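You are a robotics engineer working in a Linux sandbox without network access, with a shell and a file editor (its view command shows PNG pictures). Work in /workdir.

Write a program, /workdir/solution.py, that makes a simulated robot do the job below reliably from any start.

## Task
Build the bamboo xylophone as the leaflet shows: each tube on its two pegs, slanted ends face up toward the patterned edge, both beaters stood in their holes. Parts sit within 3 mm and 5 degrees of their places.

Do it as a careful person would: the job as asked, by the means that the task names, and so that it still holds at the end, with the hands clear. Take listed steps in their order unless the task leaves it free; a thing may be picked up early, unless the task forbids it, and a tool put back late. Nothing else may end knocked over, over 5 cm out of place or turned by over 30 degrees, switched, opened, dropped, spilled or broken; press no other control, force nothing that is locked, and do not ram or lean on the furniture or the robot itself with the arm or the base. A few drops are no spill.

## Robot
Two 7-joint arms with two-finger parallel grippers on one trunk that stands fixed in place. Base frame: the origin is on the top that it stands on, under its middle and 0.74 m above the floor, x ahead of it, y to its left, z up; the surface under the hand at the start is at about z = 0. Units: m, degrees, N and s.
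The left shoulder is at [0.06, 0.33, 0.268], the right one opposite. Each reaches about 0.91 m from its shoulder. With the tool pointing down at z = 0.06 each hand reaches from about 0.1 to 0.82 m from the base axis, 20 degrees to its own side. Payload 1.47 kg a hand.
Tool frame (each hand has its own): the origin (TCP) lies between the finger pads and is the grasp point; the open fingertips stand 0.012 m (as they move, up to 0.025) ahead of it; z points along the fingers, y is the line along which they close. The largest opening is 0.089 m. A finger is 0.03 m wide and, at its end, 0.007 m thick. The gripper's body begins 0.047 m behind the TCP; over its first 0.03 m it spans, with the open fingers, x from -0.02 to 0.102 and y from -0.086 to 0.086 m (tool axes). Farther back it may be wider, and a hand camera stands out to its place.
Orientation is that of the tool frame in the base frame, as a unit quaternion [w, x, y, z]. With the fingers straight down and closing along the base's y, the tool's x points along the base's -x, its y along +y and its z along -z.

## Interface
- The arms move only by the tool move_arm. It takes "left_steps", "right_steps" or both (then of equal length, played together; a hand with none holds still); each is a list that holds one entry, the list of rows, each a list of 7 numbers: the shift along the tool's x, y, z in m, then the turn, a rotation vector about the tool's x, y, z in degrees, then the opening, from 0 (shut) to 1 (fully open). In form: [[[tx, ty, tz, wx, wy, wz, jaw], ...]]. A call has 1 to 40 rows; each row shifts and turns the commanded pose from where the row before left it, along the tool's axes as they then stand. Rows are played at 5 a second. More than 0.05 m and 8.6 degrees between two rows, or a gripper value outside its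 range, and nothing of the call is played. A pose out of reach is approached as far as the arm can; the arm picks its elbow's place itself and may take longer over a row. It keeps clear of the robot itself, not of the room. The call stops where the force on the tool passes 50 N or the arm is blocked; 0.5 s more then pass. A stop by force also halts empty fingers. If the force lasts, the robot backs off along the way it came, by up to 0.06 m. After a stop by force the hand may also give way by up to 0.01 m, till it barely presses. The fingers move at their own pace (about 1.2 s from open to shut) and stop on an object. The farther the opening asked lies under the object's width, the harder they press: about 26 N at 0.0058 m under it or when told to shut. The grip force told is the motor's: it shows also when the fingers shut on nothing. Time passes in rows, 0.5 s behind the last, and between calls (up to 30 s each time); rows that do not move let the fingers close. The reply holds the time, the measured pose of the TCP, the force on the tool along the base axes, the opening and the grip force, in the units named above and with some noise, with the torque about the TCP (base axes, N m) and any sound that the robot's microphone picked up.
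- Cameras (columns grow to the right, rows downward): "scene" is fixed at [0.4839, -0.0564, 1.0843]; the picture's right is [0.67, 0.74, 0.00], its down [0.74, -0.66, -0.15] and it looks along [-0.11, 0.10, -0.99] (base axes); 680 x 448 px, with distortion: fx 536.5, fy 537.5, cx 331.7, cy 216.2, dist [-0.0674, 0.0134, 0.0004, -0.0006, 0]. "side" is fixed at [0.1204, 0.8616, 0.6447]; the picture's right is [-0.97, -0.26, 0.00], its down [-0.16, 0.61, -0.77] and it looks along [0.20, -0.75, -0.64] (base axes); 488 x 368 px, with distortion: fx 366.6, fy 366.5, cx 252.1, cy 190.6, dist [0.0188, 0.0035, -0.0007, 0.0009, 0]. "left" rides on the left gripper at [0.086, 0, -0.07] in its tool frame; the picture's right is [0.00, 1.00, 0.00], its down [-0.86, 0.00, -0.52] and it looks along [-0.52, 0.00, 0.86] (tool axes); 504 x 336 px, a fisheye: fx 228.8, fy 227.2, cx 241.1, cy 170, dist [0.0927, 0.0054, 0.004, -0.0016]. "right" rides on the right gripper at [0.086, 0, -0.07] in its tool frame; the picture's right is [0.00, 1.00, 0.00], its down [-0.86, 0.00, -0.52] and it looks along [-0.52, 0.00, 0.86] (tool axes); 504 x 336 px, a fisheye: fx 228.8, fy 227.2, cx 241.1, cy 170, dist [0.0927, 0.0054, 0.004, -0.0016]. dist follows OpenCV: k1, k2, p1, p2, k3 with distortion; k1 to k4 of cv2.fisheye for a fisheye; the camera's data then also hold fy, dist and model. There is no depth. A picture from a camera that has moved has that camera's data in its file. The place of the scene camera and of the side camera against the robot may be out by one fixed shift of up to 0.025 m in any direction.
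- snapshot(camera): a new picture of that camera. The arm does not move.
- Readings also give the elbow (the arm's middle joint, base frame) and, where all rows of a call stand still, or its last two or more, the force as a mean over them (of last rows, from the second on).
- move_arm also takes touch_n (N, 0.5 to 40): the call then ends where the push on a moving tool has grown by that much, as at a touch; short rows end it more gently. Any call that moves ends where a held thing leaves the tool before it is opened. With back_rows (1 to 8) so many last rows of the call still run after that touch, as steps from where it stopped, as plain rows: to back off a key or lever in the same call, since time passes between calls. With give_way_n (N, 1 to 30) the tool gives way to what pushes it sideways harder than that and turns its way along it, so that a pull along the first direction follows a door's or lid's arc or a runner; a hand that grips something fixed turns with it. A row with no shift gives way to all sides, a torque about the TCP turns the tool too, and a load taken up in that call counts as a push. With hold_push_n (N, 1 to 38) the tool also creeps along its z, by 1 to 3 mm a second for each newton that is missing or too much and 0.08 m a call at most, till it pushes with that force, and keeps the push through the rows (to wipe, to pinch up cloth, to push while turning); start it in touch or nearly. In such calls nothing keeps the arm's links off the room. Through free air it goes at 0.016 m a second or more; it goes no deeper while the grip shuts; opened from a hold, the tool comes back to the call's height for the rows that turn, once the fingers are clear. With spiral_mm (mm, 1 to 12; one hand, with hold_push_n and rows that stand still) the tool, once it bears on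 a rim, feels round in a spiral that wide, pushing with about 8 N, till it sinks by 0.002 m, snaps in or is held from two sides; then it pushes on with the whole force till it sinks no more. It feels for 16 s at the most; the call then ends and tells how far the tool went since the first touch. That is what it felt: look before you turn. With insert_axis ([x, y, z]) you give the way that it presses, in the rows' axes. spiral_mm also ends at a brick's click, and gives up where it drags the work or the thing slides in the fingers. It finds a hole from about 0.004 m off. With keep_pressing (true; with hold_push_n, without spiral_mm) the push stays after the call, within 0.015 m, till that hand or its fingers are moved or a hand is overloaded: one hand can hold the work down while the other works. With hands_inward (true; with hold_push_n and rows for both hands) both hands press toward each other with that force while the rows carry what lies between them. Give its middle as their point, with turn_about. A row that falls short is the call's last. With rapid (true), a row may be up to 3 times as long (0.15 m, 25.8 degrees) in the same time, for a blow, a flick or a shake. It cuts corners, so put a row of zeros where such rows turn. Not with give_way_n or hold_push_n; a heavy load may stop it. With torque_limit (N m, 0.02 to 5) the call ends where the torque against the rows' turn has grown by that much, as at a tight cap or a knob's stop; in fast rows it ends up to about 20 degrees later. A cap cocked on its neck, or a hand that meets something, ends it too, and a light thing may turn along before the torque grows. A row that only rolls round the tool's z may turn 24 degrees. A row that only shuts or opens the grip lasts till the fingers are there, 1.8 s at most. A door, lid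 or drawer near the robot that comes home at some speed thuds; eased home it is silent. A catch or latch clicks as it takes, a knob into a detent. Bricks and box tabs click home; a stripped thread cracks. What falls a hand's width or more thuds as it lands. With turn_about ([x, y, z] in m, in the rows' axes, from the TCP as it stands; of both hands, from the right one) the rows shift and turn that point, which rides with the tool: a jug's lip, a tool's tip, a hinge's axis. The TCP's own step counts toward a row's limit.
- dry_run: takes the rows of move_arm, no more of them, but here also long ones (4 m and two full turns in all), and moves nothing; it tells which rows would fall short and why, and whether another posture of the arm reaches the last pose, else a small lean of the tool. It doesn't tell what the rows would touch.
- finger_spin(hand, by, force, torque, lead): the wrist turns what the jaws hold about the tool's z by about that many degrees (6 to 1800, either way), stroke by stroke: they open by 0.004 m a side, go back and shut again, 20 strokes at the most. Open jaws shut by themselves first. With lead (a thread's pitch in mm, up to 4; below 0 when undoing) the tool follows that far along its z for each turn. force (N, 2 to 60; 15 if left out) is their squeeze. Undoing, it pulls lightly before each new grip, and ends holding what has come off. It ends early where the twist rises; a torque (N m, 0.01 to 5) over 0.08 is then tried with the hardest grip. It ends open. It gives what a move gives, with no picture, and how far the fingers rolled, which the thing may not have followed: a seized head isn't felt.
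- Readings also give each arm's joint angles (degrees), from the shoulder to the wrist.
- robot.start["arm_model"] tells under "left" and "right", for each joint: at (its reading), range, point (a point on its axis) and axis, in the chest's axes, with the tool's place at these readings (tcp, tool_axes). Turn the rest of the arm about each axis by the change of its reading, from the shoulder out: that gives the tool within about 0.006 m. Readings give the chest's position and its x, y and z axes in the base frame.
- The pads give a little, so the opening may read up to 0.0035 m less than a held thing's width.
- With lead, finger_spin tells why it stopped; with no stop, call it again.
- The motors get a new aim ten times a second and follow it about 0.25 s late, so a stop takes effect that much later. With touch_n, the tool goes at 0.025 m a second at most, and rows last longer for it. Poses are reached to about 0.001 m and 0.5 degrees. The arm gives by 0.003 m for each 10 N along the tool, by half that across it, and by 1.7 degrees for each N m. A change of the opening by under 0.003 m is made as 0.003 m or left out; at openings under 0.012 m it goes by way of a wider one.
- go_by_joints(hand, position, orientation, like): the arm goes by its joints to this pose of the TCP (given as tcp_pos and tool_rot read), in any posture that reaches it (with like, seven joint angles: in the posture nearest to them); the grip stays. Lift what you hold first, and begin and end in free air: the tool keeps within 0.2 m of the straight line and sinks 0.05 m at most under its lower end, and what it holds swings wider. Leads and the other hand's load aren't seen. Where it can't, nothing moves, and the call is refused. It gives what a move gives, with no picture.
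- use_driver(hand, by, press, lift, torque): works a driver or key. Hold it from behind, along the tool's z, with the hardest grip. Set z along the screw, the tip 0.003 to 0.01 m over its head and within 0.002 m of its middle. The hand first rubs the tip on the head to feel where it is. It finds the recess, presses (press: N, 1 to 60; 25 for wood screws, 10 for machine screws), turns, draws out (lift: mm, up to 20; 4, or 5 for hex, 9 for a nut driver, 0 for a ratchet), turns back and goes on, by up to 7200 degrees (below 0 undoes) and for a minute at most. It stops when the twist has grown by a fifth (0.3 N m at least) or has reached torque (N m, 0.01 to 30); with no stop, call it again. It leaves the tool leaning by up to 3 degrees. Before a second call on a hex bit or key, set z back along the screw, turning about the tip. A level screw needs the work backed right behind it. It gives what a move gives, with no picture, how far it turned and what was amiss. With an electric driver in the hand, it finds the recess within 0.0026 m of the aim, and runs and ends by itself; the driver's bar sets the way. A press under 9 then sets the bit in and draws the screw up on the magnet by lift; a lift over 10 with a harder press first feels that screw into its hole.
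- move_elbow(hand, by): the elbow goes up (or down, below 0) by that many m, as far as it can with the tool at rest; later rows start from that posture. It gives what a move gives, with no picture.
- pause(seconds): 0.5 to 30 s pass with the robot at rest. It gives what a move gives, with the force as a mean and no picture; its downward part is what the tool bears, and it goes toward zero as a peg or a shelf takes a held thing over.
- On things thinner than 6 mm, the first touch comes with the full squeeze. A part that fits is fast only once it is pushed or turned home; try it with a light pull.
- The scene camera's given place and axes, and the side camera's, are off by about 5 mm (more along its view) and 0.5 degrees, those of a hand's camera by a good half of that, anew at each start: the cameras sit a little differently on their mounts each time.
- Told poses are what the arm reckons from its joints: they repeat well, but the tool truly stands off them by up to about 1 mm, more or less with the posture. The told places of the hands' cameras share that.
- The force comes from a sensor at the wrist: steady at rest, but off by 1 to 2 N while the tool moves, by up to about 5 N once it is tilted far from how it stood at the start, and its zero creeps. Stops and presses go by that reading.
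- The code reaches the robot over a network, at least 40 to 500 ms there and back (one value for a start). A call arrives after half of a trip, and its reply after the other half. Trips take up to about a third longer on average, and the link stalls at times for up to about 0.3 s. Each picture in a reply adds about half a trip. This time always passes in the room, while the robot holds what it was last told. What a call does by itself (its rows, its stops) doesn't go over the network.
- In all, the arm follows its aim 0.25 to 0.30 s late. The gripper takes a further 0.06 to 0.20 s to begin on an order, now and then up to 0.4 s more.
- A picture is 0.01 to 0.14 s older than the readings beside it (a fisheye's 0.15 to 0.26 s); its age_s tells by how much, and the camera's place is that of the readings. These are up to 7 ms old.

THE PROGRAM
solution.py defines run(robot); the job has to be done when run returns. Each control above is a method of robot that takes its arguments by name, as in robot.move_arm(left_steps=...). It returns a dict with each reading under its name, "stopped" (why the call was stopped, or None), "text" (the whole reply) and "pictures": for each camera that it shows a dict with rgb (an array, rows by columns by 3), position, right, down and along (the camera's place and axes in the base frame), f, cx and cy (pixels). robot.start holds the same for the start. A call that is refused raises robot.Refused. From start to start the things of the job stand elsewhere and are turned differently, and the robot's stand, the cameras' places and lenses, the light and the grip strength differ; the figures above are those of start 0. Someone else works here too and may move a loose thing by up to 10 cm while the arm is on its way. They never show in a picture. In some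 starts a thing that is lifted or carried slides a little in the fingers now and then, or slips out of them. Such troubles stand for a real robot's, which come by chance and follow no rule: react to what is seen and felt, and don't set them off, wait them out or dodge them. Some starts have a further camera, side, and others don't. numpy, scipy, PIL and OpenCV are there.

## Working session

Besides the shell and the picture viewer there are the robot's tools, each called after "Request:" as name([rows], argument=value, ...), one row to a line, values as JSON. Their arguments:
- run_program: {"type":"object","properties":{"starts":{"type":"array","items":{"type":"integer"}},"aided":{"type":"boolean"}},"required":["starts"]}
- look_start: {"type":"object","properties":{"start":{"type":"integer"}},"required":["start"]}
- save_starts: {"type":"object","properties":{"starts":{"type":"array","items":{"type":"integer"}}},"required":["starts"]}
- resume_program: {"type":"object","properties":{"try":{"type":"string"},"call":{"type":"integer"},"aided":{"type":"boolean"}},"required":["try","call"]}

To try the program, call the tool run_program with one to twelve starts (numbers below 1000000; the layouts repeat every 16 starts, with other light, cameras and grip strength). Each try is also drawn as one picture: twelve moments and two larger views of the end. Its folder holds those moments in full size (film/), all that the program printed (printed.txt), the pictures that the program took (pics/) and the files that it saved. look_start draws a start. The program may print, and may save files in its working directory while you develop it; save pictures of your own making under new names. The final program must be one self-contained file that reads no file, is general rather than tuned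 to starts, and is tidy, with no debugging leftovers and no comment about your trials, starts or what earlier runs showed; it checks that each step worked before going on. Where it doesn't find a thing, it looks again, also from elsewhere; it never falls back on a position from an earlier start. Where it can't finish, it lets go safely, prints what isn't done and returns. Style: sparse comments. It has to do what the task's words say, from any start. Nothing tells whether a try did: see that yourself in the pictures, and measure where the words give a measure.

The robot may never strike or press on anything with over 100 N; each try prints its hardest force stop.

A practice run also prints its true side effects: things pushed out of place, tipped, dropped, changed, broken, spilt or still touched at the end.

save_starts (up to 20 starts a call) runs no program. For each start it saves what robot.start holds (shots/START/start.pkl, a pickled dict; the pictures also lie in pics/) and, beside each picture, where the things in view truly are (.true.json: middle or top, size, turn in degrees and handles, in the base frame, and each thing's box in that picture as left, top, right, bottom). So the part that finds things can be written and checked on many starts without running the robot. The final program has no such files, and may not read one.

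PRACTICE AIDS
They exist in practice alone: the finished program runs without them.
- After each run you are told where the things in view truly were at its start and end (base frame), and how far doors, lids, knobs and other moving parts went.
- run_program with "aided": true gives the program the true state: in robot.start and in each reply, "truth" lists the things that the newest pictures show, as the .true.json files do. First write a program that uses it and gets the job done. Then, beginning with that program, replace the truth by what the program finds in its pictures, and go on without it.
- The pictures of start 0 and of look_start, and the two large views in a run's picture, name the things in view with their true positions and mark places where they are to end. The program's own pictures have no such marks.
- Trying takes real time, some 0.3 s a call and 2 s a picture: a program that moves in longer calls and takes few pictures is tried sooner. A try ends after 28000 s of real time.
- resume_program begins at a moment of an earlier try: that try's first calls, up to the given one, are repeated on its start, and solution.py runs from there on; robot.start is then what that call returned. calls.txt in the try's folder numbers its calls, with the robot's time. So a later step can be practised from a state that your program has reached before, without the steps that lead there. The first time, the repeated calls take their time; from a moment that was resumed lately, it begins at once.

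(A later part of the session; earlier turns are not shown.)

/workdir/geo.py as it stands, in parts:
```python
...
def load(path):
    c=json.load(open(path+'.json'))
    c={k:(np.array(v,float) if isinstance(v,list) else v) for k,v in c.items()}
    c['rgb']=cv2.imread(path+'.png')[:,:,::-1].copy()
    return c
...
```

Request:
run_program(starts=[0,1,2,3,4,6], aided=true)

```text
start 0: the program ran to its end; ended at 2036 s after 1301 calls; force stops 0; side effects: none; picture: runs/028_start0/film.png
truly, at the start (base frame, m): xylophone board middle [0.464, -0.017, 0.009], turned -174.0 degrees; trestle middle [0.354, -0.297, 0.07], turned -86.0 degrees; beater middle [0.347, -0.172, 0.063], turned -86.0 degrees; trestle middle [0.402, -0.293, 0.07], turned -86.0 degrees; beater middle [0.395, -0.169, 0.063], turned -86.0 degrees; pink banded bamboo tube middle [0.368, 0.17, 0.009], turned 101.0 degrees; purple banded bamboo tube middle [0.216, -0.312, 0.009], turned 117.0 degrees; blue banded bamboo tube middle [0.171, 0.168, 0.009], turned -79.0 degrees; teal banded bamboo tube middle [0.29, 0.495, 0.009], turned -128.0 degrees; green banded bamboo tube middle [0.226, -0.169, 0.009], turned -143.0 degrees; yellow banded bamboo tube middle [0.166, -0.011, 0.009], turned -128.0 degrees; orange banded bamboo tube middle [0.313, 0.368, 0.009], turned -98.0 degrees; red banded bamboo tube middle [0.319, 0.316, 0.009], turned -87.0 degrees; lantern leaflet middle [0.551, -0.38, 0.133], turned 90.0 degrees; trestle stand middle [0.377, -0.282, 0.009], turned -86.0 degrees; grooved post middle [0.715, 0.175, 0.073], turned 90.0 degrees
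truly, at the end (base frame, m): xylophone board middle [0.465, -0.017, 0.009], turned -174.0 degrees; trestle middle [0.459, 0.023, 0.07], turned 179.0 degrees; beater middle [0.347, -0.172, 0.063], turned -86.0 degrees; trestle middle [0.468, -0.056, 0.07], turned -167.0 degrees; beater middle [0.395, -0.169, 0.063], turned -86.0 degrees; pink banded bamboo tube middle [0.562, -0.006, 0.066], turned -174.0 degrees; purple banded bamboo tube middle [0.535, -0.009, 0.074], turned -174.0 degrees; blue banded bamboo tube middle [0.507, -0.011, 0.082], turned -174.0 degrees; teal banded bamboo tube middle [0.262, 0.253, 0.009], turned 95.0 degrees; green banded bamboo tube middle [0.226, -0.169, 0.009], turned -143.0 degrees; yellow banded bamboo tube middle [0.166, -0.011, 0.009], turned -128.0 degrees; orange banded bamboo tube middle [0.313, 0.368, 0.009], turned -98.0 degrees; red banded bamboo tube middle [0.319, 0.314, 0.009], turned -90.0 degrees
{np.str_('teal tube'): 0.9254786106639071, np.str_('orange tube'): 0.1687550952511816}
the teal tube lies another way; looking again
the teal tube lies another way; looking again
the teal tube did not stay where it was put; looking again
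the teal tube lies another way; looking again
the teal tube lies another way; looking again
the teal tube did not stay where it was put; looking again
the teal tube lies another way; looking again
Not in place: teal tube, green tube, yellow tube, orange tube, red tube, beater 1, beater 2.
cpu 171 pics 291

start 1: the program ran to its end; ended at 1021 s after 734 calls; force stops 0; side effects: none; picture: runs/028_start1/film.png
truly, at the start (base frame, m): xylophone board middle [0.294, 0.071, 0.009], turned -168.0 degrees; trestle middle [0.333, -0.25, 0.07], turned -91.0 degrees; beater middle [0.337, -0.125, 0.063], turned -91.0 degrees; trestle middle [0.381, -0.251, 0.07], turned -91.0 degrees; beater middle [0.385, -0.126, 0.063], turned -91.0 degrees; pink banded bamboo tube middle [0.224, 0.576, 0.009], turned -109.0 degrees; purple banded bamboo tube middle [0.202, -0.208, 0.009], turned 152.0 degrees; blue banded bamboo tube middle [0.257, 0.286, 0.009], turned -96.0 degrees; teal banded bamboo tube middle [0.29, 0.483, 0.009], turned -91.0 degrees; green banded bamboo tube middle [0.074, -0.149, 0.009], turned 131.0 degrees; yellow banded bamboo tube middle [0.292, 0.222, 0.009], turned -85.0 degrees; orange banded bamboo tube middle [0.273, 0.403, 0.009], turned -99.0 degrees; red banded bamboo tube middle [0.295, 0.336, 0.009], turned -95.0 degrees; lantern leaflet middle [0.551, -0.33, 0.133], turned 90.0 degrees; trestle stand middle [0.357, -0.237, 0.009], turned -91.0 degrees; grooved post middle [0.715, 0.225, 0.073], turned 90.0 degrees
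truly, at the end (base frame, m): xylophone board middle [0.294, 0.071, 0.009], turned -168.0 degrees; trestle middle [0.284, 0.109, 0.07], turned -174.0 degrees; beater middle [0.413, 0.123, 0.063], turned -77.0 degrees; trestle middle [0.301, 0.032, 0.07], turned -161.0 degrees; beater middle [0.424, 0.074, 0.063], turned -78.0 degrees; pink banded bamboo tube middle [0.39, 0.093, 0.066], turned -167.0 degrees; purple banded bamboo tube middle [0.362, 0.086, 0.074], turned -167.0 degrees; blue banded bamboo tube middle [0.335, 0.08, 0.082], turned -167.0 degrees; teal banded bamboo tube middle [0.308, 0.075, 0.09], turned -167.0 degrees; green banded bamboo tube middle [0.28, 0.068, 0.098], turned -167.0 degrees; yellow banded bamboo tube middle [0.253, 0.061, 0.106], turned -167.0 degrees; orange banded bamboo tube middle [0.226, 0.056, 0.114], turned -166.0 degrees; red banded bamboo tube middle [0.198, 0.049, 0.122], turned -167.0 degrees
{np.str_('purple tube'): 0.23589057357766652, np.str_('red tube'): 0.7751823211152087}
the purple tube is not where it was; looking again
DROP purple tube at 0.24 z 0.088
the left arm stopped: the held thing left the tool; looking again
DROP red tube at 0.78 z 0.181
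the left arm stopped: the held thing left the tool; looking again
The xylophone is built.
cpu 89 pics 158

start 2: the program ran to its end; ended at 2011 s after 1244 calls; force stops 0; side effects: none; picture: runs/028_start2/film.png
truly, at the start (base frame, m): xylophone board middle [0.437, -0.004, 0.009], turned 23.0 degrees; trestle middle [0.348, -0.346, 0.07], turned -79.0 degrees; beater middle [0.326, -0.223, 0.063], turned -79.0 degrees; trestle middle [0.395, -0.337, 0.07], turned -79.0 degrees; beater middle [0.373, -0.214, 0.063], turned -79.0 degrees; pink banded bamboo tube middle [0.264, 0.336, 0.009], turned -90.0 degrees; purple banded bamboo tube middle [0.145, -0.162, 0.009], turned 172.0 degrees; blue banded bamboo tube middle [0.173, 0.168, 0.009], turned -98.0 degrees; teal banded bamboo tube middle [0.236, 0.506, 0.009], turned -42.0 degrees; green banded bamboo tube middle [0.252, -0.307, 0.009], turned -172.0 degrees; yellow banded bamboo tube middle [0.186, 0.006, 0.009], turned -53.0 degrees; orange banded bamboo tube middle [0.315, 0.394, 0.009], turned -85.0 degrees; red banded bamboo tube middle [0.327, 0.279, 0.009], turned -88.0 degrees; lantern leaflet middle [0.551, -0.38, 0.133], turned 90.0 degrees; trestle stand middle [0.369, -0.328, 0.009], turned -79.0 degrees; xylophone leaflet middle [0.556, 0.366, 0.133], turned -87.0 degrees
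truly, at the end (base frame, m): xylophone board middle [0.438, -0.004, 0.009], turned 23.0 degrees; trestle middle [0.423, 0.033, 0.07], turned 30.0 degrees; beater middle [0.326, -0.223, 0.063], turned -80.0 degrees; trestle middle [0.455, -0.04, 0.07], turned 16.0 degrees; beater middle [0.373, -0.214, 0.063], turned -80.0 degrees; pink banded bamboo tube middle [0.348, -0.042, 0.066], turned 23.0 degrees; purple banded bamboo tube middle [0.374, -0.031, 0.074], turned 24.0 degrees; blue banded bamboo tube middle [0.4, -0.02, 0.082], turned 24.0 degrees; teal banded bamboo tube middle [0.376, 0.131, 0.009], turned -41.0 degrees; green banded bamboo tube middle [0.252, -0.307, 0.009], turned -172.0 degrees; yellow banded bamboo tube middle [0.186, 0.006, 0.009], turned -53.0 degrees; orange banded bamboo tube middle [0.315, 0.394, 0.009], turned -85.0 degrees; red banded bamboo tube middle [0.327, 0.279, 0.009], turned -88.0 degrees
{np.str_('teal tube'): 0.7625347393675522, np.str_('yellow tube'): 0.45789017090457407}
the teal tube did not stay where it was put; looking again
the teal tube lies another way; looking again
the teal tube lies another way; looking again
the teal tube did not stay where it was put; looking again
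the teal tube lies another way; looking again
the teal tube did not stay where it was put; looking again
the teal tube lies another way; looking again
Not in place: teal tube, green tube, yellow tube, orange tube, red tube, beater 1, beater 2.
cpu 154 pics 280

start 3: the program ran to its end; ended at 877 s after 629 calls; force stops 0; side effects: none; picture: runs/028_start3/film.png
truly, at the start (base frame, m): xylophone board middle [0.257, 0.079, 0.009], turned 164.0 degrees; trestle middle [0.329, -0.235, 0.07], turned -88.0 degrees; beater middle [0.326, -0.111, 0.063], turned -88.0 degrees; trestle middle [0.377, -0.234, 0.07], turned -88.0 degrees; beater middle [0.374, -0.109, 0.063], turned -88.0 degrees; pink banded bamboo tube middle [0.387, 0.403, 0.009], turned -75.0 degrees; purple banded bamboo tube middle [0.102, -0.178, 0.009], turned 27.0 degrees; blue banded bamboo tube middle [0.517, 0.078, 0.009], turned -124.0 degrees; teal banded bamboo tube middle [0.203, 0.577, 0.009], turned 109.0 degrees; green banded bamboo tube middle [0.275, -0.21, 0.009], turned 177.0 degrees; yellow banded bamboo tube middle [0.338, 0.311, 0.009], turned -111.0 degrees; orange banded bamboo tube middle [0.269, 0.459, 0.009], turned -90.0 degrees; red banded bamboo tube middle [0.246, 0.509, 0.009], turned -92.0 degrees; lantern leaflet middle [0.551, -0.28, 0.133], turned 90.0 degrees; trestle stand middle [0.352, -0.221, 0.009], turned -88.0 degrees; grooved post middle [0.715, 0.275, 0.073], turned 90.0 degrees
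truly, at the end (base frame, m): xylophone board middle [0.258, 0.079, 0.009], turned 164.0 degrees; trestle middle [0.268, 0.117, 0.07], turned 157.0 degrees; beater middle [0.375, 0.021, 0.063], turned -61.0 degrees; trestle middle [0.247, 0.041, 0.07], turned 171.0 degrees; beater middle [0.388, 0.069, 0.063], turned -60.0 degrees; pink banded bamboo tube middle [0.353, 0.051, 0.066], turned 164.0 degrees; purple banded bamboo tube middle [0.326, 0.059, 0.074], turned 164.0 degrees; blue banded bamboo tube middle [0.299, 0.067, 0.082], turned 164.0 degrees; teal banded bamboo tube middle [0.272, 0.075, 0.09], turned 164.0 degrees; green banded bamboo tube middle [0.246, 0.082, 0.098], turned 164.0 degrees; yellow banded bamboo tube middle [0.218, 0.089, 0.106], turned 164.0 degrees; orange banded bamboo tube middle [0.192, 0.097, 0.114], turned 164.0 degrees; red banded bamboo tube middle [0.164, 0.105, 0.122], turned 164.0 degrees
{np.str_('blue tube'): 0.22737434907523957, np.str_('orange tube'): 0.08925514664579248}
DROP blue tube at 0.23 z 0.063
the left arm stopped: the held thing left the tool; looking again
DROP orange tube at 0.09 z 0.066
the left arm stopped: the held thing left the tool; looking again
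The xylophone is built.
cpu 77 pics 138

start 4: the program ran to its end; ended at 1480 s after 957 calls; force stops 0; side effects: none; picture: runs/028_start4/film.png
truly, at the start (base frame, m): xylophone board middle [0.439, -0.217, 0.009], turned -21.0 degrees; trestle middle [0.345, -0.519, 0.07], turned -90.0 degrees; beater middle [0.346, -0.394, 0.063], turned -90.0 degrees; trestle middle [0.393, -0.519, 0.07], turned -90.0 degrees; beater middle [0.394, -0.394, 0.063], turned -90.0 degrees; pink banded bamboo tube middle [0.314, 0.089, 0.009], turned -97.0 degrees; purple banded bamboo tube middle [0.114, -0.481, 0.009], turned 107.0 degrees; blue banded bamboo tube middle [0.169, -0.171, 0.009], turned -81.0 degrees; teal banded bamboo tube middle [0.132, 0.115, 0.009], turned 77.0 degrees; green banded bamboo tube middle [0.2, -0.62, 0.009], turned -162.0 degrees; yellow banded bamboo tube middle [0.138, -0.09, 0.009], turned 69.0 degrees; orange banded bamboo tube middle [0.232, 0.315, 0.009], turned 123.0 degrees; red banded bamboo tube middle [0.194, 0.018, 0.009], turned 97.0 degrees; xylophone leaflet middle [0.556, 0.161, 0.133], turned -88.0 degrees; grooved post middle [0.715, 0.015, 0.073], turned 90.0 degrees; grooved post middle [0.715, -0.025, 0.073], turned 90.0 degrees
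truly, at the end (base frame, m): xylophone board middle [0.438, -0.217, 0.009], turned -21.0 degrees; trestle middle [0.452, -0.18, 0.07], turned -14.0 degrees; beater middle [0.326, -0.149, 0.063], turned -21.0 degrees; trestle middle [0.425, -0.254, 0.07], turned -27.0 degrees; beater middle [0.309, -0.196, 0.063], turned -66.0 degrees; pink banded bamboo tube middle [0.345, -0.182, 0.066], turned -21.0 degrees; purple banded bamboo tube middle [0.372, -0.192, 0.074], turned -21.0 degrees; blue banded bamboo tube middle [0.397, -0.201, 0.082], turned -21.0 degrees; teal banded bamboo tube middle [0.423, -0.212, 0.09], turned -20.0 degrees; green banded bamboo tube middle [0.45, -0.221, 0.098], turned -21.0 degrees; yellow banded bamboo tube middle [0.476, -0.231, 0.106], turned -20.0 degrees; orange banded bamboo tube middle [0.502, -0.241, 0.114], turned -21.0 degrees; red banded bamboo tube middle [0.528, -0.251, 0.122], turned -21.0 degrees
{np.str_('blue tube'): 0.3573097083371808, np.str_('green tube'): 0.9597289384156198}
the left arm stopped: the held thing left the tool; looking again
the right arm stopped: stopped in row 5 (right hand): the held thing left the tool; the commanded pose is now the measured one; looking again
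DROP green tube at 0.96 z 0.163
the right arm stopped: the held thing left the tool; looking again
there is no way to carry the green tube; looking again
the green tube cannot be taken to its seat from where it lies; looking again
the green tube cannot be taken to its seat from where it lies; looking again
The xylophone is built.
cpu 122 pics 210

start 6: the program ran to its end; ended at 2382 s after 1567 calls; force stops 0; side effects: none; picture: runs/028_start6/film.png
truly, at the start (base frame, m): xylophone board middle [0.377, 0.101, 0.009], turned -82.0 degrees; trestle middle [0.356, -0.26, 0.07], turned -84.0 degrees; beater middle [0.344, -0.136, 0.063], turned -84.0 degrees; trestle middle [0.404, -0.255, 0.07], turned -84.0 degrees; beater middle [0.392, -0.131, 0.063], turned -84.0 degrees; pink banded bamboo tube middle [0.209, 0.291, 0.009], turned -54.0 degrees; purple banded bamboo tube middle [0.194, -0.027, 0.009], turned 24.0 degrees; blue banded bamboo tube middle [0.539, 0.035, 0.009], turned 158.0 degrees; teal banded bamboo tube middle [0.198, 0.568, 0.009], turned -62.0 degrees; green banded bamboo tube middle [0.113, -0.175, 0.009], turned 101.0 degrees; yellow banded bamboo tube middle [0.168, 0.137, 0.009], turned 11.0 degrees; orange banded bamboo tube middle [0.355, 0.449, 0.009], turned -74.0 degrees; red banded bamboo tube middle [0.284, 0.37, 0.009], turned -87.0 degrees; lantern leaflet middle [0.551, -0.28, 0.133], turned 90.0 degrees; grooved post middle [0.715, 0.275, 0.073], turned 90.0 degrees; xylophone leaflet middle [0.559, 0.48, 0.133], turned -90.0 degrees
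truly, at the end (base frame, m): xylophone board middle [0.377, 0.102, 0.009], turned -82.0 degrees; trestle middle [0.338, 0.095, 0.07], turned -89.0 degrees; beater middle [0.344, -0.136, 0.063], turned -84.0 degrees; trestle middle [0.417, 0.107, 0.07], turned -75.0 degrees; beater middle [0.392, -0.131, 0.063], turned -84.0 degrees; pink banded bamboo tube middle [0.364, 0.199, 0.066], turned -82.0 degrees; purple banded bamboo tube middle [0.368, 0.171, 0.074], turned -82.0 degrees; blue banded bamboo tube middle [0.372, 0.144, 0.082], turned -82.0 degrees; teal banded bamboo tube middle [0.376, 0.116, 0.09], turned -82.0 degrees; green banded bamboo tube middle [0.38, 0.089, 0.098], turned -82.0 degrees; yellow banded bamboo tube middle [0.384, 0.061, 0.106], turned -82.0 degrees; orange banded bamboo tube middle [0.132, -0.021, 0.009], turned -132.0 degrees; red banded bamboo tube middle [0.284, 0.37, 0.009], turned -87.0 degrees
{np.str_('pink tube'): 0.7939268002781809, np.str_('orange tube'): 0.8189956978587136}
the orange tube lies another way; looking again
the orange tube lies another way; looking again
the orange tube lies another way; looking again
the orange tube lies another way; looking again
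the orange tube lies another way; looking again
the orange tube did not stay where it was put; looking again
the orange tube cannot be taken to its seat from where it lies; looking again
Not in place: orange tube, red tube, beater 1, beater 2.
cpu 154 pics 336
```

```bash
cd /workdir; cat > lg.sh <<'E'
#!/bin/bash
# lg.sh RUN FROMPATTERN N : compact log
awk "/$2/{f=1} f" runs/$1/dev.txt | sed -E 's/(   \[pic [0-9]+ c[0-9]+ t=[0-9]+\]){2,}(   \[pic)/\2/; s/ +/ /g' | grep -Ev "^ check .* \[0\.[5-9]|^ base stand|plan False.*XX" | cut -c1-${4:-190} | head -${3:-60}
E
chmod +x lg.sh; ./lg.sh 028_start0 "DROP" 90
```

```text
DROP teal tube at 0.93 z 0.145
 off [-24.2 5.65 0.37 -2.12 -0.01 -0.04] the held thing left the tool
the left arm stopped: the held thing left the tool; looking again
 [pic 66 c311 t=474]the teal tube slipped out
 [pic 74 c341 t=520] base board [-1.15 0.19 0.1 -0.01 0.01 0.02] [0.84 0.35 0.69]
 candidate teal tube 0.95 [443.38 96.32 25.35 92.25 7.07 -10.45]
 [pic 78 c357 t=545] located teal tube 0.95 [443.75 94.35 20.71 90.39 10.6 106.39] tilt 106 [0.97 0.7 0.83]
== teal tube 502.4 545.3
 options 0 0
 options 140 1138
 plan False left [ -0. 2.8 19.9 -180. 0. -172. ] 1.42 [ 32. -17.76 -2.05 115.4 4.63 70.12 -60. ] [ 37.07 -6.94 -1.48 159.09 3.29 19.95 -102.43] height 0.09
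 [pic 79 c365 t=565] check teal tube [ 0.07 -0.05 0.1 -0.13 -0.01 -6.43] [0.92 0. 0.83] [0.05 0.08 0.08]
 [pic 80 c368 t=569] check teal tube [ 0.08 -0.01 0.39 0.04 -0.1 -0.02] [0.91 0. 0.83] [0.01 0.15 0.37]
 at pick [-0.37 -0.34 -0.19 -0.02 -0.06 0.12] [-0.1 0.8 -0.1]
 gripped 0.0183 [-0.2 0.8 0. ] [-0.51 -0.22 -0.02 -0.02 -0.06 0.12]
 [pic 81 c375 t=577] held [-0.63 -0.24 0.88 -0.06 -0.46 -6.28] [0.84 0. 0.64] 0.0183
 [pic 82 c379 t=582] held [ 0.66 0.04 -0.59 -0.07 -0.47 -3.34] [0.94 0. 0.83] 0.0183
 laid [-1.02 0.41 -0.84 -0.02 -0.27 0.4 ] [-0.5 0.5 0.3]
 [pic 83 c384 t=590] check teal tube [ 0.45 2.21 -1.49 0.03 0.47 -7.78] [0.92 0. 0.87] [-1.24 1.89 -1.49]
== teal tube 502.4 590.2
 options 0 0
 [pic 84 c391 t=600] check teal tube [-0.82 1.2 -0.45 0.06 -0.21 -4.76] [0.92 0.46 0.77] [-1.43 0.26 -0.45]
 [pic 85 c394 t=603] check teal tube [ 0.22 -0.79 1.25 -0.3 -0.18 -3.61] [0.94 0.74 0.87] [ 0.71 -0.4 1.25]
 rolling 89.85218810289513 -98.21418569279825
 off [ 0.44 -0.02 -3.03 -0.2 -0.24 0.08] stopped in row 10 (left hand): the force on the tool changed by as much as was asked; the commanded pose now lies on the row's line, as far along as 
 touch [ 0.44 -0.02 -0.03 -0.2 -0.24 0.08] [-0.9 0.5 0.7]
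 off [ 2.15 -0.29 0.09 0.1 0.45 -0.19] None
 stroke [-28.27 -0.18 0.07 -0.1 0.21 -0.1 ] [ 0.1 -0.4 3.7]
 off [-2.48 0.14 2.29 -0.11 -0.04 0.11] None
 [pic 86 c400 t=615] check teal tube [-0.92 -1.08 -1.44 -0.26 -0.07 -7.44] [0.02 0.46 0. ] [ 0.11 -1.41 -1.44]
the teal tube did not stay where it was put; looking again
 [pic 94 c429 t=662] base board [ 0.76 -0.18 -0.08 0.06 -0.01 0.01] [0.84 0.43 0.68]
 candidate teal tube 0.94 [327.96 142.71 11.18 44.99 0.47 0.09]
 [pic 98 c445 t=686] located teal tube 0.96 [327.76 143.37 10.15 44.81 0.06 94.44] tilt 94 [0.98 0.67 0.88]
== teal tube 643.1 686.4
 options 0 0
 [pic 99 c453 t=700] check teal tube [ 0.31 0.18 -0.86 0.05 -0.04 1.18] [0.95 0.49 0.77] [ 0.09 0.35 -0.86]
 [pic 100 c456 t=703] check teal tube [-0.41 0.13 0.15 -0.14 -0.1 -5.53] [0.95 0.71 0.83] [-0.38 -0.19 0.15]
 rolling 90.09458713656365 -94.44036419199057
 off [ 0.83 0.05 -2.76 -0.15 -0.26 -0.06] stopped in row 10 (left hand): the force on the tool changed by as much as was asked; the commanded pose now lies on the row's line, as far along as
 touch [ 0.83 0.05 0.24 -0.15 -0.26 -0.06] [-0.9 0.3 0.5]
 stroke [-27.6 0.05 0.24 -0.11 0.11 -0.03] [ 0. -0.7 3.5]
 off [-0.94 0.44 2.5 0.04 0.51 -0.04] None
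 [pic 101 c462 t=715] check teal tube [-1.68 -2.79 0.01 1.81 0.03 -2.44] [0.01 0.37 0. ] [ 0.77 -3.17 0.01]
the teal tube did not stay where it was put; looking again
 [pic 107 c485 t=751] base board [-0.08 -0.31 -0.14 0. -0. -0. ] [0.83 0.46 0.7 ]
 candidate teal tube 0.9 [ 307.34 161.83 18.09 -138.49 14.25 168.59]
 [pic 111 c501 t=774] located teal tube 0.95 [307.75 163.6 9.92 44.87 -0.17 94.47] tilt 94 [0.97 0.42 0.9 ]
== teal tube 737.9 774.4
 options 0 0
 [pic 112 c509 t=788] check teal tube [-0.36 0.57 -0.97 -0.1 -0.01 -1.35] [0.92 0.46 0.65] [-0.65 0.15 -0.97]
 [pic 113 c512 t=792] check teal tube [ 0.08 -0.41 0.43 -0.22 -0.13 -2.92] [0.96 0.6 0.83] [ 0.35 -0.23 0.43]
 rolling 90.19822051477436 -94.46566414412452
 off [ 0.48 0.22 -2.61 -0.28 -0.11 -0.36] stopped in row 10 (left hand): the force on the tool changed by as much as was asked; the commanded pose now lies on the row's line, as far along as
 touch [ 0.48 0.22 0.39 -0.28 -0.11 -0.36] [-0.7 0.2 0.8]
 stroke [-28.51 -0.26 0.19 -0.32 0.25 -0.33] [-0.1 -1. 4.4]
 [pic 114 c518 t=803] check teal tube [ 0.28 -0.01 -5.38 -179.76 0.14 36.13] [0.07 0.63 0. ] [ 0.23 0.21 -5.37]
the teal tube did not stay where it was put; looking again
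 off [-2.21 0.75 1.7 0.36 0.14 0.56] None
 [pic 122 c547 t=847] base board [-0.2 -0.24 0.33 0.04 0.01 0. ] [0.85 0.36 0.71]
 candidate teal tube 0.95 [286.46 184.3 11.9 44.36 -1.87 8.42]
 [pic 126 c563 t=870] located teal tube 0.95 [287.24 184.28 10.02 44.98 -0.05 93.51] tilt 94 [0.97 0.42 0.93]
== teal tube 829.1 870.5
 options 0 0
 [pic 127 c572 t=891] check teal tube [ 0.1 0.38 -0.63 -0.09 -0.19 -0.33] [0.92 0.51 0.74] [-0.2 0.34 -0.63]
 [pic 128 c575 t=895] check teal tube [-0.29 -0.1 0.04 -0.14 -0.13 -3.87] [0.95 0.69 0.87] [-0.13 -0.28 0.04]
 rolling 89.31569020294958 -93.50974019378599
 off [ 0.04 -0.21 -2.66 0.14 -0.22 0.16] stopped in row 10 (right hand): the force on the tool changed by as much as was asked; the commanded pose now lies on the row's line, as far along as
 touch [ 0.04 -0.21 0.34 0.14 -0.22 0.16] [ 0.7 -0.3 0.3]
 stroke [-29.45 -1.71 0.25 0.14 -0.22 0.16] [ 1.6 -1.6 4.3]
 off [-0.32 -1.13 2.61 0. 0. -0. ] None
 [pic 129 c581 t=906] check teal tube [ 2.85 -0.49 -0.08 -1.63 0.12 9.16] [0.04 0.43 0.03] [ 2.36 1.66 -0.06]
the teal tube did not stay where it was put; looking again
 [pic 137 c609 t=945] base board [ 0.16 0.61 -0.17 0.03 -0.01 -0. ] [0.83 0.43 0.68]
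 candidate teal tube 0.95 [ 266.66 205.3 11.17 -133.94 -1.4 -13.99]
 [pic 141 c625 t=970] located teal tube 0.96 [266.78 206.03 9.95 44.99 -0.23 89.91] tilt 90 [0.97 0.46 0.9 ]
== teal tube 929.7 970.0
 options 0 0
 [pic 142 c634 t=990] check teal tube [-0.12 0.66 -1.18 -0.18 -0.33 13.13] [0.94 0. 0.88] [-0.55 0.38 -1.18]
 [pic 143 c637 t=994] check teal tube [ -0.01 -0.1 0.46 -0.03 0.13 -12.38] [0.95 0.77 0.82] [ 0.06 -0.08 0.46]
 rolling 90.67202739665257 -89.91395242890472
 off [ 0.59 -0.55 -2.97 -0.19 -0.11 0.14] stopped in row 10 (right hand): the force on the tool changed by as much as was asked; the commanded pose now lies on the row's line, as far along a
 touch [ 0.59 -0.55 0.03 -0.19 -0.11 0.14] [ 0.5 -0.3 0.3]
 stroke [-27.27 -2. -0.05 -0.04 -0.16 0.25] [ 1.4 -1.4 3.9]
 off [-0.31 0.1 2.6 0. -0.04 0.11] None
 [pic 144 c643 t=1005] check teal tube [ 2.97 -1.82 -0.24 -1.52 -0.04 0.5 ] [0. 0.49 0.03] [ 3.39 0.8 -0.22]
the teal tube did not stay where it was put; looking again
 [pic 150 c665 t=1038] base board [ 0.39 -0.11 0.03 -0.08 0. 0.01] [0.82 0.49 0.67]
 found stand 0.75 [ 376.26 -281.24 0.86 -86.58 0.01 -0.05] [0.45 0.94 0.11] [0.45 0.94 0.11] [0.39 0. 0. ]
 found stand 0.75 [ 376.26 -281.23 0.87 -86.58 0.01 -0.05] [0.45 0.94 0.11] [0.45 0.94 0.11] [0.39 0. 0. ]
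```

```bash
cd /workdir && python3 - <<'E'
import pickle
for run,name in (('028_start0','teal'),('028_start2','teal'),('028_start6','orange'),('028_start4','green'),('028_start4','blue'),('028_start1','purple'),('028_start1','red'),('028_start3','blue'),('028_start3','orange')):
    L=pickle.load(open(f'runs/{run}/log.pkl','rb')); last=None
    print(run,name)
    for i,p in enumerate(L):
        for t in p['truth']:
            if t['name'].startswith(name):
                s={k:v for k,v in t.items() if k not in('name','box','size','handles','box_px')}
                k=str(s)
                if k!=last and s.get('middle',[0,0,0])[2]<0.03: print(' ',i,k[:200])
                last=k
E
```

```text
028_start0 teal
  0 {'centre': [0.29, 0.495, 0.009], 'yaw': -128.0, 'tilt': 0, 'foot_top_z': [0.0, 0.018]}
  65 {'centre': [0.29, 0.496, 0.044], 'yaw': -128.0, 'tilt': 0, 'foot_top_z': [0.035, 0.053]}
  66 {'centre': [0.444, 0.095, 0.021], 'yaw': 96.0, 'tilt': 89, 'foot_top_z': [-0.001, 0.042]}
  81 {'centre': [0.439, 0.094, 0.056], 'yaw': 110.0, 'tilt': 87, 'foot_top_z': [0.034, 0.077]}
  82 {'centre': [0.35, 0.121, 0.044], 'yaw': -47.0, 'tilt': 99, 'foot_top_z': [0.034, 0.055]}
  83 {'centre': [0.349, 0.122, 0.009], 'yaw': 140.0, 'tilt': 90, 'foot_top_z': [0.0, 0.018]}
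  86 {'centre': [0.328, 0.143, 0.009], 'yaw': 140.0, 'tilt': 90, 'foot_top_z': [0.0, 0.018]}
  101 {'centre': [0.308, 0.164, 0.009], 'yaw': 140.0, 'tilt': 90, 'foot_top_z': [0.0, 0.018]}
  114 {'centre': [0.287, 0.184, 0.009], 'yaw': 140.0, 'tilt': 90, 'foot_top_z': [0.0, 0.018]}
  129 {'centre': [0.267, 0.206, 0.009], 'yaw': 140.0, 'tilt': 90, 'foot_top_z': [0.0, 0.018]}
  144 {'centre': [0.248, 0.227, 0.009], 'yaw': 140.0, 'tilt': 90, 'foot_top_z': [0.0, 0.018]}
  157 {'centre': [0.229, 0.247, 0.009], 'yaw': 140.0, 'tilt': 90, 'foot_top_z': [0.0, 0.018]}
  172 {'centre': [0.249, 0.227, 0.009], 'yaw': 140.0, 'tilt': 90, 'foot_top_z': [0.0, 0.018]}
  175 {'centre': [0.238, 0.239, 0.009], 'yaw': 140.0, 'tilt': 90, 'foot_top_z': [0.0, 0.018]}
  178 {'centre': [0.257, 0.22, 0.009], 'yaw': 140.0, 'tilt': 90, 'foot_top_z': [0.0, 0.018]}
  181 {'centre': [0.247, 0.231, 0.009], 'yaw': 140.0, 'tilt': 90, 'foot_top_z': [0.0, 0.018]}
  184 {'centre': [0.228, 0.252, 0.009], 'yaw': 139.0, 'tilt': 90, 'foot_top_z': [0.0, 0.018]}
  199 {'centre': [0.232, 0.248, 0.044], 'yaw': -47.0, 'tilt': 90, 'foot_top_z': [0.035, 0.053]}
  200 {'centre': [0.26, 0.24, 0.044], 'yaw': -79.0, 'tilt': 92, 'foot_top_z': [0.035, 0.054]}
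  201 {'centre': [0.26, 0.24, 0.009], 'yaw': 95.0, 'tilt': 90, 'foot_top_z': [0.0, 0.018]}
  204 {'centre': [0.261, 0.271, 0.009], 'yaw': 95.0, 'tilt': 90, 'foot_top_z': [0.0, 0.018]}
  214 {'centre': [0.261, 0.301, 0.009], 'yaw': 95.0, 'tilt': 90, 'foot_top_z': [0.0, 0.018]}
  226 {'centre': [0.261, 0.274, 0.009], 'yaw': 95.0, 'tilt': 90, 'foot_top_z': [0.0, 0.018]}
  249 {'centre': [0.262, 0.297, 0.009], 'yaw': 95.0, 'tilt': 90, 'foot_top_z': [0.0, 0.018]}
  252 {'centre': [0.261, 0.271, 0.009], 'yaw': 95.0, 'tilt': 90, 'foot_top_z': [0.0, 0.018]}
  262 {'centre': [0.262, 0.299, 0.009], 'yaw': 95.0, 'tilt': 90, 'foot_top_z': [0.0, 0.018]}
  274 {'centre': [0.262, 0.279, 0.009], 'yaw': 95.0, 'tilt': 90, 'foot_top_z': [0.0, 0.018]}
  277 {'centre': [0.262, 0.253, 0.009], 'yaw': 95.0, 'tilt': 90, 'foot_top_z': [0.0, 0.018]}
028_start2 teal
  0 {'centre': [0.236, 0.506, 0.009], 'yaw': -42.0, 'tilt': 0, 'foot_top_z': [0.0, 0.018]}
  53 {'centre': [0.235, 0.507, 0.044], 'yaw': -43.0, 'tilt': 0, 'foot_top_z': [0.035, 0.053]}
  54 {'centre': [0.419, 0.133, 0.019], 'yaw': 113.0, 'tilt': 90, 'foot_top_z': [0.0, 0.038]}
  71 {'centre': [0.42, 0.134, 0.054], 'yaw': 103.0, 'tilt': 88, 'foot_top_z': [0.034, 0.073]}
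  72 {'centre': [0.35, 0.151, 0.045], 'yaw': 134.0, 'tilt': 96, 'foot_top_z': [0.035, 0.055]}
  73 {'centre': [0.351, 0.149, 0.009], 'yaw': -40.0, 'tilt': 90, 'foot_top_z': [0.0, 0.018]}
  76 {'centre': [0.37, 0.131, 0.009], 'yaw': -40.0, 'tilt': 90, 'foot_top_z': [0.0, 0.018]}
  79 {'centre': [0.39, 0.112, 0.009], 'yaw': -40.0, 'tilt': 90, 'foot_top_z': [0.0, 0.018]}
  111 {'centre': [0.372, 0.132, 0.009], 'yaw': -40.0, 'tilt': 90, 'foot_top_z': [0.0, 0.018]}
  114 {'centre': [0.383, 0.122, 0.009], 'yaw': -40.0, 'tilt': 90, 'foot_top_z': [0.0, 0.018]}
  117 {'centre': [0.403, 0.104, 0.009], 'yaw': -40.0, 'tilt': 90, 'foot_top_z': [0.0, 0.018]}
  132 {'centre': [0.399, 0.107, 0.044], 'yaw': 138.0, 'tilt': 90, 'foot_top_z': [0.035, 0.053]}
  133 {'centre': [0.35, 0.15, 0.044], 'yaw': 142.0, 'tilt': 93, 'foot_top_z': [0.034, 0.054]}
  134 {'centre': [0.351, 0.15, 0.009], 'yaw': -40.0, 'tilt': 90, 'foot_top_z': [0.0, 0.018]}
  137 {'centre': [0.37, 0.13, 0.009], 'yaw': -40.0, 'tilt': 90, 'foot_top_z': [0.0, 0.018]}
  152 {'centre': [0.381, 0.119, 0.009], 'yaw': -40.0, 'tilt': 90, 'foot_top_z': [0.0, 0.018]}
  155 {'centre': [0.4, 0.1, 0.009], 'yaw': -40.0, 'tilt': 90, 'foot_top_z': [0.0, 0.018]}
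  168 {'centre': [0.397, 0.104, 0.043], 'yaw': 131.0, 'tilt': 91, 'foot_top_z': [0.034, 0.052]}
  169 {'centre': [0.35, 0.15, 0.044], 'yaw': 142.0, 'tilt': 93, 'foot_top_z': [0.034, 0.054]}
  170 {'centre': [0.35, 0.15, 0.009], 'yaw': -40.0, 'tilt': 90, 'foot_top_z': [0.0, 0.018]}
  173 {'centre': [0.369, 0.132, 0.009], 'yaw': -40.0, 'tilt': 90, 'foot_top_z': [0.0, 0.018]}
  176 {'centre': [0.389, 0.113, 0.009], 'yaw': -40.0, 'tilt': 90, 'foot_top_z': [0.0, 0.018]}
  191 {'centre': [0.37, 0.132, 0.009], 'yaw': -40.0, 'tilt': 90, 'foot_top_z': [0.0, 0.018]}
  204 {'centre': [0.39, 0.113, 0.009], 'yaw': -40.0, 'tilt': 90, 'foot_top_z': [0.0, 0.018]}
  226 {'centre': [0.372, 0.132, 0.009], 'yaw': -40.0, 'tilt': 90, 'foot_top_z': [0.0, 0.018]}
  238 {'centre': [0.392, 0.112, 0.009], 'yaw': -40.0, 'tilt': 90, 'foot_top_z': [0.0, 0.018]}
  251 {'centre': [0.374, 0.132, 0.009], 'yaw': -41.0, 'tilt': 90, 'foot_top_z': [0.0, 0.018]}
  263 {'centre': [0.395, 0.111, 0.009], 'yaw': -41.0, 'tilt': 90, 'foot_top_z': [0.0, 0.018]}
  278 {'centre': [0.376, 0.131, 0.009], 'yaw': -41.0, 'tilt': 90, 'foot_top_z': [0.0, 0.018]}
028_start6 orange
  0 {'centre': [0.355, 0.449, 0.009], 'yaw': -74.0, 'tilt': 0, 'foot_top_z': [0.0, 0.018]}
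  96 {'centre': [0.355, 0.449, 0.044], 'yaw': -74.0, 'tilt': 1, 'foot_top_z': [0.035, 0.053]}
  97 {'centre': [0.378, 0.135, 0.097], 'yaw': -82.0, 'tilt': 53, 'foot_top_z': [0.084, 0.11]}
  112 {'centre': [0.376, 0.143, 0.13], 'yaw': -82.0, 'tilt': 53, 'foot_top_z': [0.117, 0.143]}
  113 {'centre': [0.201, 0.06, 0.044], 'yaw': -135.0, 'tilt': 47, 'foot_top_z': [0.031, 0.057]}
  114 {'centre': [0.201, 0.06, 0.009], 'yaw': -135.0, 'tilt': 45, 'foot_top_z': [-0.004, 0.022]}
  117 {'centre': [0.193, 0.051, 0.009], 'yaw': -136.0, 'tilt': 45, 'foot_top_z': [-0.004, 0.022]}
  120 {'centre': [0.183, 0.042, 0.009], 'yaw': -136.0, 'tilt': 45, 'foot_top_z': [-0.004, 0.022]}
  123 {'centre': [0.173, 0.033, 0.009], 'yaw': -135.0, 'tilt': 45, 'foot_top_z': [-0.004, 0.022]}
  126 {'centre': [0.164, 0.023, 0.009], 'yaw': -135.0, 'tilt': 45, 'foot_top_z': [-0.004, 0.022]}
  129 {'centre': [0.154, 0.015, 0.009], 'yaw': -135.0, 'tilt': 45, 'foot_top_z': [-0.004, 0.022]}
  132 {'centre': [0.144, 0.006, 0.009], 'yaw': -135.0, 'tilt': 45, 'foot_top_z': [-0.004, 0.022]}
  135 {'centre': [0.134, -0.005, 0.009], 'yaw': -135.0, 'tilt': 45, 'foot_top_z': [-0.004, 0.022]}
  150 {'centre': [0.125, -0.013, 0.009], 'yaw': -136.0, 'tilt': 45, 'foot_top_z': [-0.004, 0.022]}
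  153 {'centre': [0.115, -0.024, 0.009], 'yaw': -136.0, 'tilt': 45, 'foot_top_z': [-0.004, 0.022]}
  172 {'centre': [0.133, -0.007, 0.009], 'yaw': -136.0, 'tilt': 45, 'foot_top_z': [-0.004, 0.022]}
  175 {'centre': [0.123, -0.018, 0.009], 'yaw': -136.0, 'tilt': 45, 'foot_top_z': [-0.004, 0.022]}
  178 {'centre': [0.114, -0.027, 0.009], 'yaw': -137.0, 'tilt': 45, 'foot_top_z': [-0.004, 0.022]}
  206 {'centre': [0.131, -0.013, 0.009], 'yaw': -135.0, 'tilt': 45, 'foot_top_z': [-0.004, 0.022]}
  218 {'centre': [0.121, -0.023, 0.009], 'yaw': -135.0, 'tilt': 45, 'foot_top_z': [-0.004, 0.022]}
  221 {'centre': [0.138, -0.007, 0.009], 'yaw': -132.0, 'tilt': 45, 'foot_top_z': [-0.004, 0.022]}
  224 {'centre': [0.128, -0.018, 0.009], 'yaw': -132.0, 'tilt': 45, 'foot_top_z': [-0.004, 0.022]}
  227 {'centre': [0.119, -0.028, 0.009], 'yaw': -133.0, 'tilt': 45, 'foot_top_z': [-0.004, 0.022]}
  230 {'centre': [0.135, -0.011, 0.009], 'yaw': -133.0, 'tilt': 45, 'foot_top_z': [-0.004, 0.022]}
  249 {'centre': [0.125, -0.022, 0.009], 'yaw': -133.0, 'tilt': 45, 'foot_top_z': [-0.004, 0.022]}
  252 {'centre': [0.117, -0.032, 0.009], 'yaw': -133.0, 'tilt': 45, 'foot_top_z': [-0.004, 0.022]}
  255 {'centre': [0.133, -0.015, 0.009], 'yaw': -131.0, 'tilt': 45, 'foot_top_z': [-0.004, 0.022]}
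  258 {'centre': [0.124, -0.025, 0.009], 'yaw': -131.0, 'tilt': 45, 'foot_top_z': [-0.004, 0.022]}
  261 {'centre': [0.14, -0.007, 0.009], 'yaw': -131.0, 'tilt': 45, 'foot_top_z': [-0.004, 0.022]}
  274 {'centre': [0.131, -0.018, 0.009], 'yaw': -132.0, 'tilt': 45, 'foot_top_z': [-0.004, 0.022]}
  284 {'centre': [0.122, -0.029, 0.009], 'yaw': -132.0, 'tilt': 45, 'foot_top_z': [-0.004, 0.022]}
  287 {'centre': [0.139, -0.011, 0.009], 'yaw': -132.0, 'tilt': 45, 'foot_top_z': [-0.004, 0.022]}
  299 {'centre': [0.155, 0.006, 0.009], 'yaw': -132.0, 'tilt': 45, 'foot_top_z': [-0.004, 0.022]}
  314 {'centre': [0.146, -0.004, 0.009], 'yaw': -132.0, 'tilt': 45, 'foot_top_z': [-0.004, 0.022]}
  317 {'centre': [0.138, -0.016, 0.009], 'yaw': -133.0, 'tilt': 45, 'foot_top_z': [-0.004, 0.022]}
  320 {'centre': [0.128, -0.024, 0.009], 'yaw': -133.0, 'tilt': 45, 'foot_top_z': [-0.004, 0.022]}
  323 {'centre': [0.119, -0.035, 0.009], 'yaw': -133.0, 'tilt': 45, 'foot_top_z': [-0.004, 0.022]}
  326 {'centre': [0.134, -0.018, 0.009], 'yaw': -133.0, 'tilt': 45, 'foot_top_z': [-0.004, 0.022]}
  329 {'centre': [0.125, -0.028, 0.009], 'yaw': -133.0, 'tilt': 45, 'foot_top_z': [-0.004, 0.022]}
  332 {'centre': [0.141, -0.011, 0.009], 'yaw': -132.0, 'tilt': 45, 'foot_top_z': [-0.004, 0.022]}
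  335 {'centre': [0.132, -0.021, 0.009], 'yaw': -132.0, 'tilt': 45, 'foot_top_z': [-0.004, 0.022]}
028_start4 green
  0 {'centre': [0.2, -0.62, 0.009], 'yaw': -162.0, 'tilt': 0, 'foot_top_z': [0.0, 0.018]}
  96 {'centre': [0.201, -0.62, 0.044], 'yaw': -162.0, 'tilt': 0, 'foot_top_z': [0.035, 0.053]}
  97 {'centre': [0.391, -0.356, 0.009], 'yaw': -95.0, 'tilt': 45, 'foot_top_z': [-0.004, 0.022]}
  112 {'centre': [0.374, -0.347, 0.037], 'yaw': -95.0, 'tilt': 48, 'foot_top_z': [0.025, 0.05]}
  114 {'centre': [0.393, -0.361, 0.036], 'yaw': -91.0, 'tilt': 46, 'foot_top_z': [0.012, 0.061]}
  115 {'centre': [0.392, -0.357, 0.009], 'yaw': -95.0, 'tilt': 45, 'foot_top_z': [-0.004, 0.022]}
  148 {'centre': [0.393, -0.346, 0.041], 'yaw': -95.0, 'tilt': 47, 'foot_top_z': [0.028, 0.054]}
  149 {'centre': [0.2, -0.179, 0.044], 'yaw': -136.0, 'tilt': 47, 'foot_top_z': [0.03, 0.058]}
  150 {'centre': [0.2, -0.18, 0.009], 'yaw': -135.0, 'tilt': 45, 'foot_top_z': [-0.004, 0.022]}
  153 {'centre': [0.195, -0.183, 0.009], 'yaw': -135.0, 'tilt': 0, 'foot_top_z': [0.0, 0.018]}
  156 {'centre': [0.195, -0.183, 0.044], 'yaw': -135.0, 'tilt': 0, 'foot_top_z': [0.035, 0.053]}
  157 {'centre': [0.453, -0.222, 0.135], 'yaw': -21.0, 'tilt': 1, 'foot_top_z': [0.126, 0.145]}
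  158 {'centre': [0.453, -0.222, 0.126], 'yaw': -21.0, 'tilt': 1, 'foot_top_z': [0.116, 0.136]}
  159 {'centre': [0.452, -0.222, 0.098], 'yaw': -21.0, 'tilt': 1, 'foot_top_z': [0.089, 0.108]}
  160 {'centre': [0.452, -0.221, 0.098], 'yaw': -21.0, 'tilt': 0, 'foot_top_z': [0.089, 0.107]}
  167 {'centre': [0.45, -0.221, 0.098], 'yaw': -21.0, 'tilt': 0, 'foot_top_z': [0.089, 0.107]}
  185 {'centre': [0.45, -0.22, 0.098], 'yaw': -21.0, 'tilt': 0, 'foot_top_z': [0.089, 0.107]}
  186 {'centre': [0.45, -0.221, 0.098], 'yaw': -21.0, 'tilt': 0, 'foot_top_z': [0.089, 0.107]}
  189 {'centre': [0.45, -0.22, 0.098], 'yaw': -21.0, 'tilt': 0, 'foot_top_z': [0.089, 0.107]}
  203 {'centre': [0.45, -0.221, 0.098], 'yaw': -21.0, 'tilt': 0, 'foot_top_z': [0.089, 0.107]}
028_start4 blue
  0 {'centre': [0.169, -0.171, 0.009], 'yaw': -81.0, 'tilt': 0, 'foot_top_z': [0.0, 0.018]}
  49 {'centre': [0.17, -0.17, 0.044], 'yaw': -81.0, 'tilt': 0, 'foot_top_z': [0.035, 0.053]}
  50 {'centre': [0.252, -0.171, 0.009], 'yaw': -45.0, 'tilt': 45, 'foot_top_z': [-0.004, 0.022]}
  63 {'centre': [0.257, -0.176, 0.009], 'yaw': -45.0, 'tilt': 0, 'foot_top_z': [0.0, 0.018]}
  66 {'centre': [0.257, -0.177, 0.044], 'yaw': -45.0, 'tilt': 0, 'foot_top_z': [0.035, 0.053]}
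  67 {'centre': [0.4, -0.201, 0.117], 'yaw': -21.0, 'tilt': 0, 'foot_top_z': [0.107, 0.126]}
  68 {'centre': [0.401, -0.202, 0.108], 'yaw': -21.0, 'tilt': 1, 'foot_top_z': [0.098, 0.118]}
  69 {'centre': [0.401, -0.202, 0.082], 'yaw': -21.0, 'tilt': 1, 'foot_top_z': [0.073, 0.092]}
  70 {'centre': [0.401, -0.202, 0.082], 'yaw': -21.0, 'tilt': 0, 'foot_top_z': [0.073, 0.091]}
  93 {'centre': [0.4, -0.201, 0.082], 'yaw': -21.0, 'tilt': 0, 'foot_top_z': [0.073, 0.091]}
  159 {'centre': [0.399, -0.202, 0.082], 'yaw': -21.0, 'tilt': 0, 'foot_top_z': [0.073, 0.091]}
  167 {'centre': [0.398, -0.201, 0.082], 'yaw': -21.0, 'tilt': 0, 'foot_top_z': [0.073, 0.091]}
  203 {'centre': [0.397, -0.201, 0.082], 'yaw': -21.0, 'tilt': 0, 'foot_top_z': [0.073, 0.091]}
028_start1 purple
  0 {'centre': [0.202, -0.208, 0.009], 'yaw': 152.0, 'tilt': 0, 'foot_top_z': [0.0, 0.018]}
  38 {'centre': [0.151, -0.177, 0.009], 'yaw': 151.0, 'tilt': 0, 'foot_top_z': [0.0, 0.018]}
  51 {'centre': [0.151, -0.177, 0.044], 'yaw': 151.0, 'tilt': 0, 'foot_top_z': [0.035, 0.053]}
  52 {'centre': [0.182, -0.136, 0.009], 'yaw': 159.0, 'tilt': 45, 'foot_top_z': [-0.004, 0.022]}
  67 {'centre': [0.175, -0.134, 0.009], 'yaw': 159.0, 'tilt': 0, 'foot_top_z': [0.0, 0.018]}
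  70 {'centre': [0.175, -0.134, 0.044], 'yaw': 158.0, 'tilt': 0, 'foot_top_z': [0.035, 0.053]}
  71 {'centre': [0.363, 0.085, 0.11], 'yaw': -168.0, 'tilt': 0, 'foot_top_z': [0.101, 0.119]}
  72 {'centre': [0.362, 0.085, 0.101], 'yaw': -168.0, 'tilt': 0, 'foot_top_z': [0.092, 0.11]}
  73 {'centre': [0.362, 0.085, 0.074], 'yaw': -167.0, 'tilt': 0, 'foot_top_z': [0.065, 0.083]}
  80 {'centre': [0.362, 0.086, 0.074], 'yaw': -168.0, 'tilt': 0, 'foot_top_z': [0.065, 0.083]}
  128 {'centre': [0.362, 0.086, 0.074], 'yaw': -167.0, 'tilt': 0, 'foot_top_z': [0.065, 0.083]}
028_start1 red
  0 {'centre': [0.295, 0.336, 0.009], 'yaw': -95.0, 'tilt': 0, 'foot_top_z': [0.0, 0.018]}
  112 {'centre': [0.295, 0.335, 0.044], 'yaw': -95.0, 'tilt': 0, 'foot_top_z': [0.035, 0.053]}
  113 {'centre': [0.245, 0.204, 0.066], 'yaw': 176.0, 'tilt': 40, 'foot_top_z': [-0.001, 0.132]}
  128 {'centre': [0.245, 0.203, 0.099], 'yaw': 170.0, 'tilt': 38, 'foot_top_z': [0.033, 0.166]}
  129 {'centre': [0.321, 0.33, 0.044], 'yaw': 180.0, 'tilt': 17, 'foot_top_z': [0.032, 0.056]}
  130 {'centre': [0.323, 0.33, 0.009], 'yaw': 180.0, 'tilt': 0, 'foot_top_z': [0.0, 0.018]}
  133 {'centre': [0.324, 0.33, 0.044], 'yaw': 180.0, 'tilt': 0, 'foot_top_z': [0.035, 0.053]}
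  134 {'centre': [0.198, 0.049, 0.157], 'yaw': -167.0, 'tilt': 1, 'foot_top_z': [0.147, 0.166]}
  135 {'centre': [0.199, 0.049, 0.149], 'yaw': -167.0, 'tilt': 0, 'foot_top_z': [0.139, 0.158]}
  136 {'centre': [0.198, 0.049, 0.122], 'yaw': -167.0, 'tilt': 0, 'foot_top_z': [0.113, 0.131]}
028_start3 blue
  0 {'centre': [0.517, 0.078, 0.009], 'yaw': -124.0, 'tilt': 0, 'foot_top_z': [0.0, 0.018]}
  46 {'centre': [0.518, 0.078, 0.044], 'yaw': -125.0, 'tilt': 0, 'foot_top_z': [0.035, 0.053]}
  47 {'centre': [0.469, 0.075, 0.009], 'yaw': -138.0, 'tilt': 0, 'foot_top_z': [0.0, 0.018]}
  60 {'centre': [0.468, 0.076, 0.044], 'yaw': -138.0, 'tilt': 1, 'foot_top_z': [0.035, 0.053]}
  61 {'centre': [0.298, 0.067, 0.117], 'yaw': 164.0, 'tilt': 0, 'foot_top_z': [0.108, 0.126]}
  62 {'centre': [0.298, 0.067, 0.108], 'yaw': 164.0, 'tilt': 0, 'foot_top_z': [0.099, 0.117]}
  63 {'centre': [0.298, 0.067, 0.082], 'yaw': 164.0, 'tilt': 1, 'foot_top_z': [0.073, 0.091]}
  64 {'centre': [0.298, 0.067, 0.082], 'yaw': 164.0, 'tilt': 0, 'foot_top_z': [0.073, 0.091]}
  115 {'centre': [0.299, 0.067, 0.082], 'yaw': 164.0, 'tilt': 0, 'foot_top_z': [0.073, 0.091]}
028_start3 orange
  0 {'centre': [0.269, 0.459, 0.009], 'yaw': -90.0, 'tilt': 0, 'foot_top_z': [0.0, 0.018]}
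  88 {'centre': [0.269, 0.459, 0.044], 'yaw': -90.0, 'tilt': 0, 'foot_top_z': [0.035, 0.053]}
  89 {'centre': [0.258, 0.417, 0.009], 'yaw': -103.0, 'tilt': 0, 'foot_top_z': [0.0, 0.018]}
  104 {'centre': [0.258, 0.417, 0.044], 'yaw': -103.0, 'tilt': 0, 'foot_top_z': [0.035, 0.053]}
  105 {'centre': [0.19, 0.098, 0.149], 'yaw': 164.0, 'tilt': 0, 'foot_top_z': [0.14, 0.158]}
  106 {'centre': [0.191, 0.098, 0.14], 'yaw': 164.0, 'tilt': 0, 'foot_top_z': [0.131, 0.149]}
  107 {'centre': [0.191, 0.097, 0.114], 'yaw': 164.0, 'tilt': 0, 'foot_top_z': [0.105, 0.124]}
  108 {'centre': [0.191, 0.097, 0.114], 'yaw': 164.0, 'tilt': 0, 'foot_top_z': [0.105, 0.123]}
  115 {'centre': [0.192, 0.097, 0.114], 'yaw': 164.0, 'tilt': 0, 'foot_top_z': [0.105, 0.123]}
```

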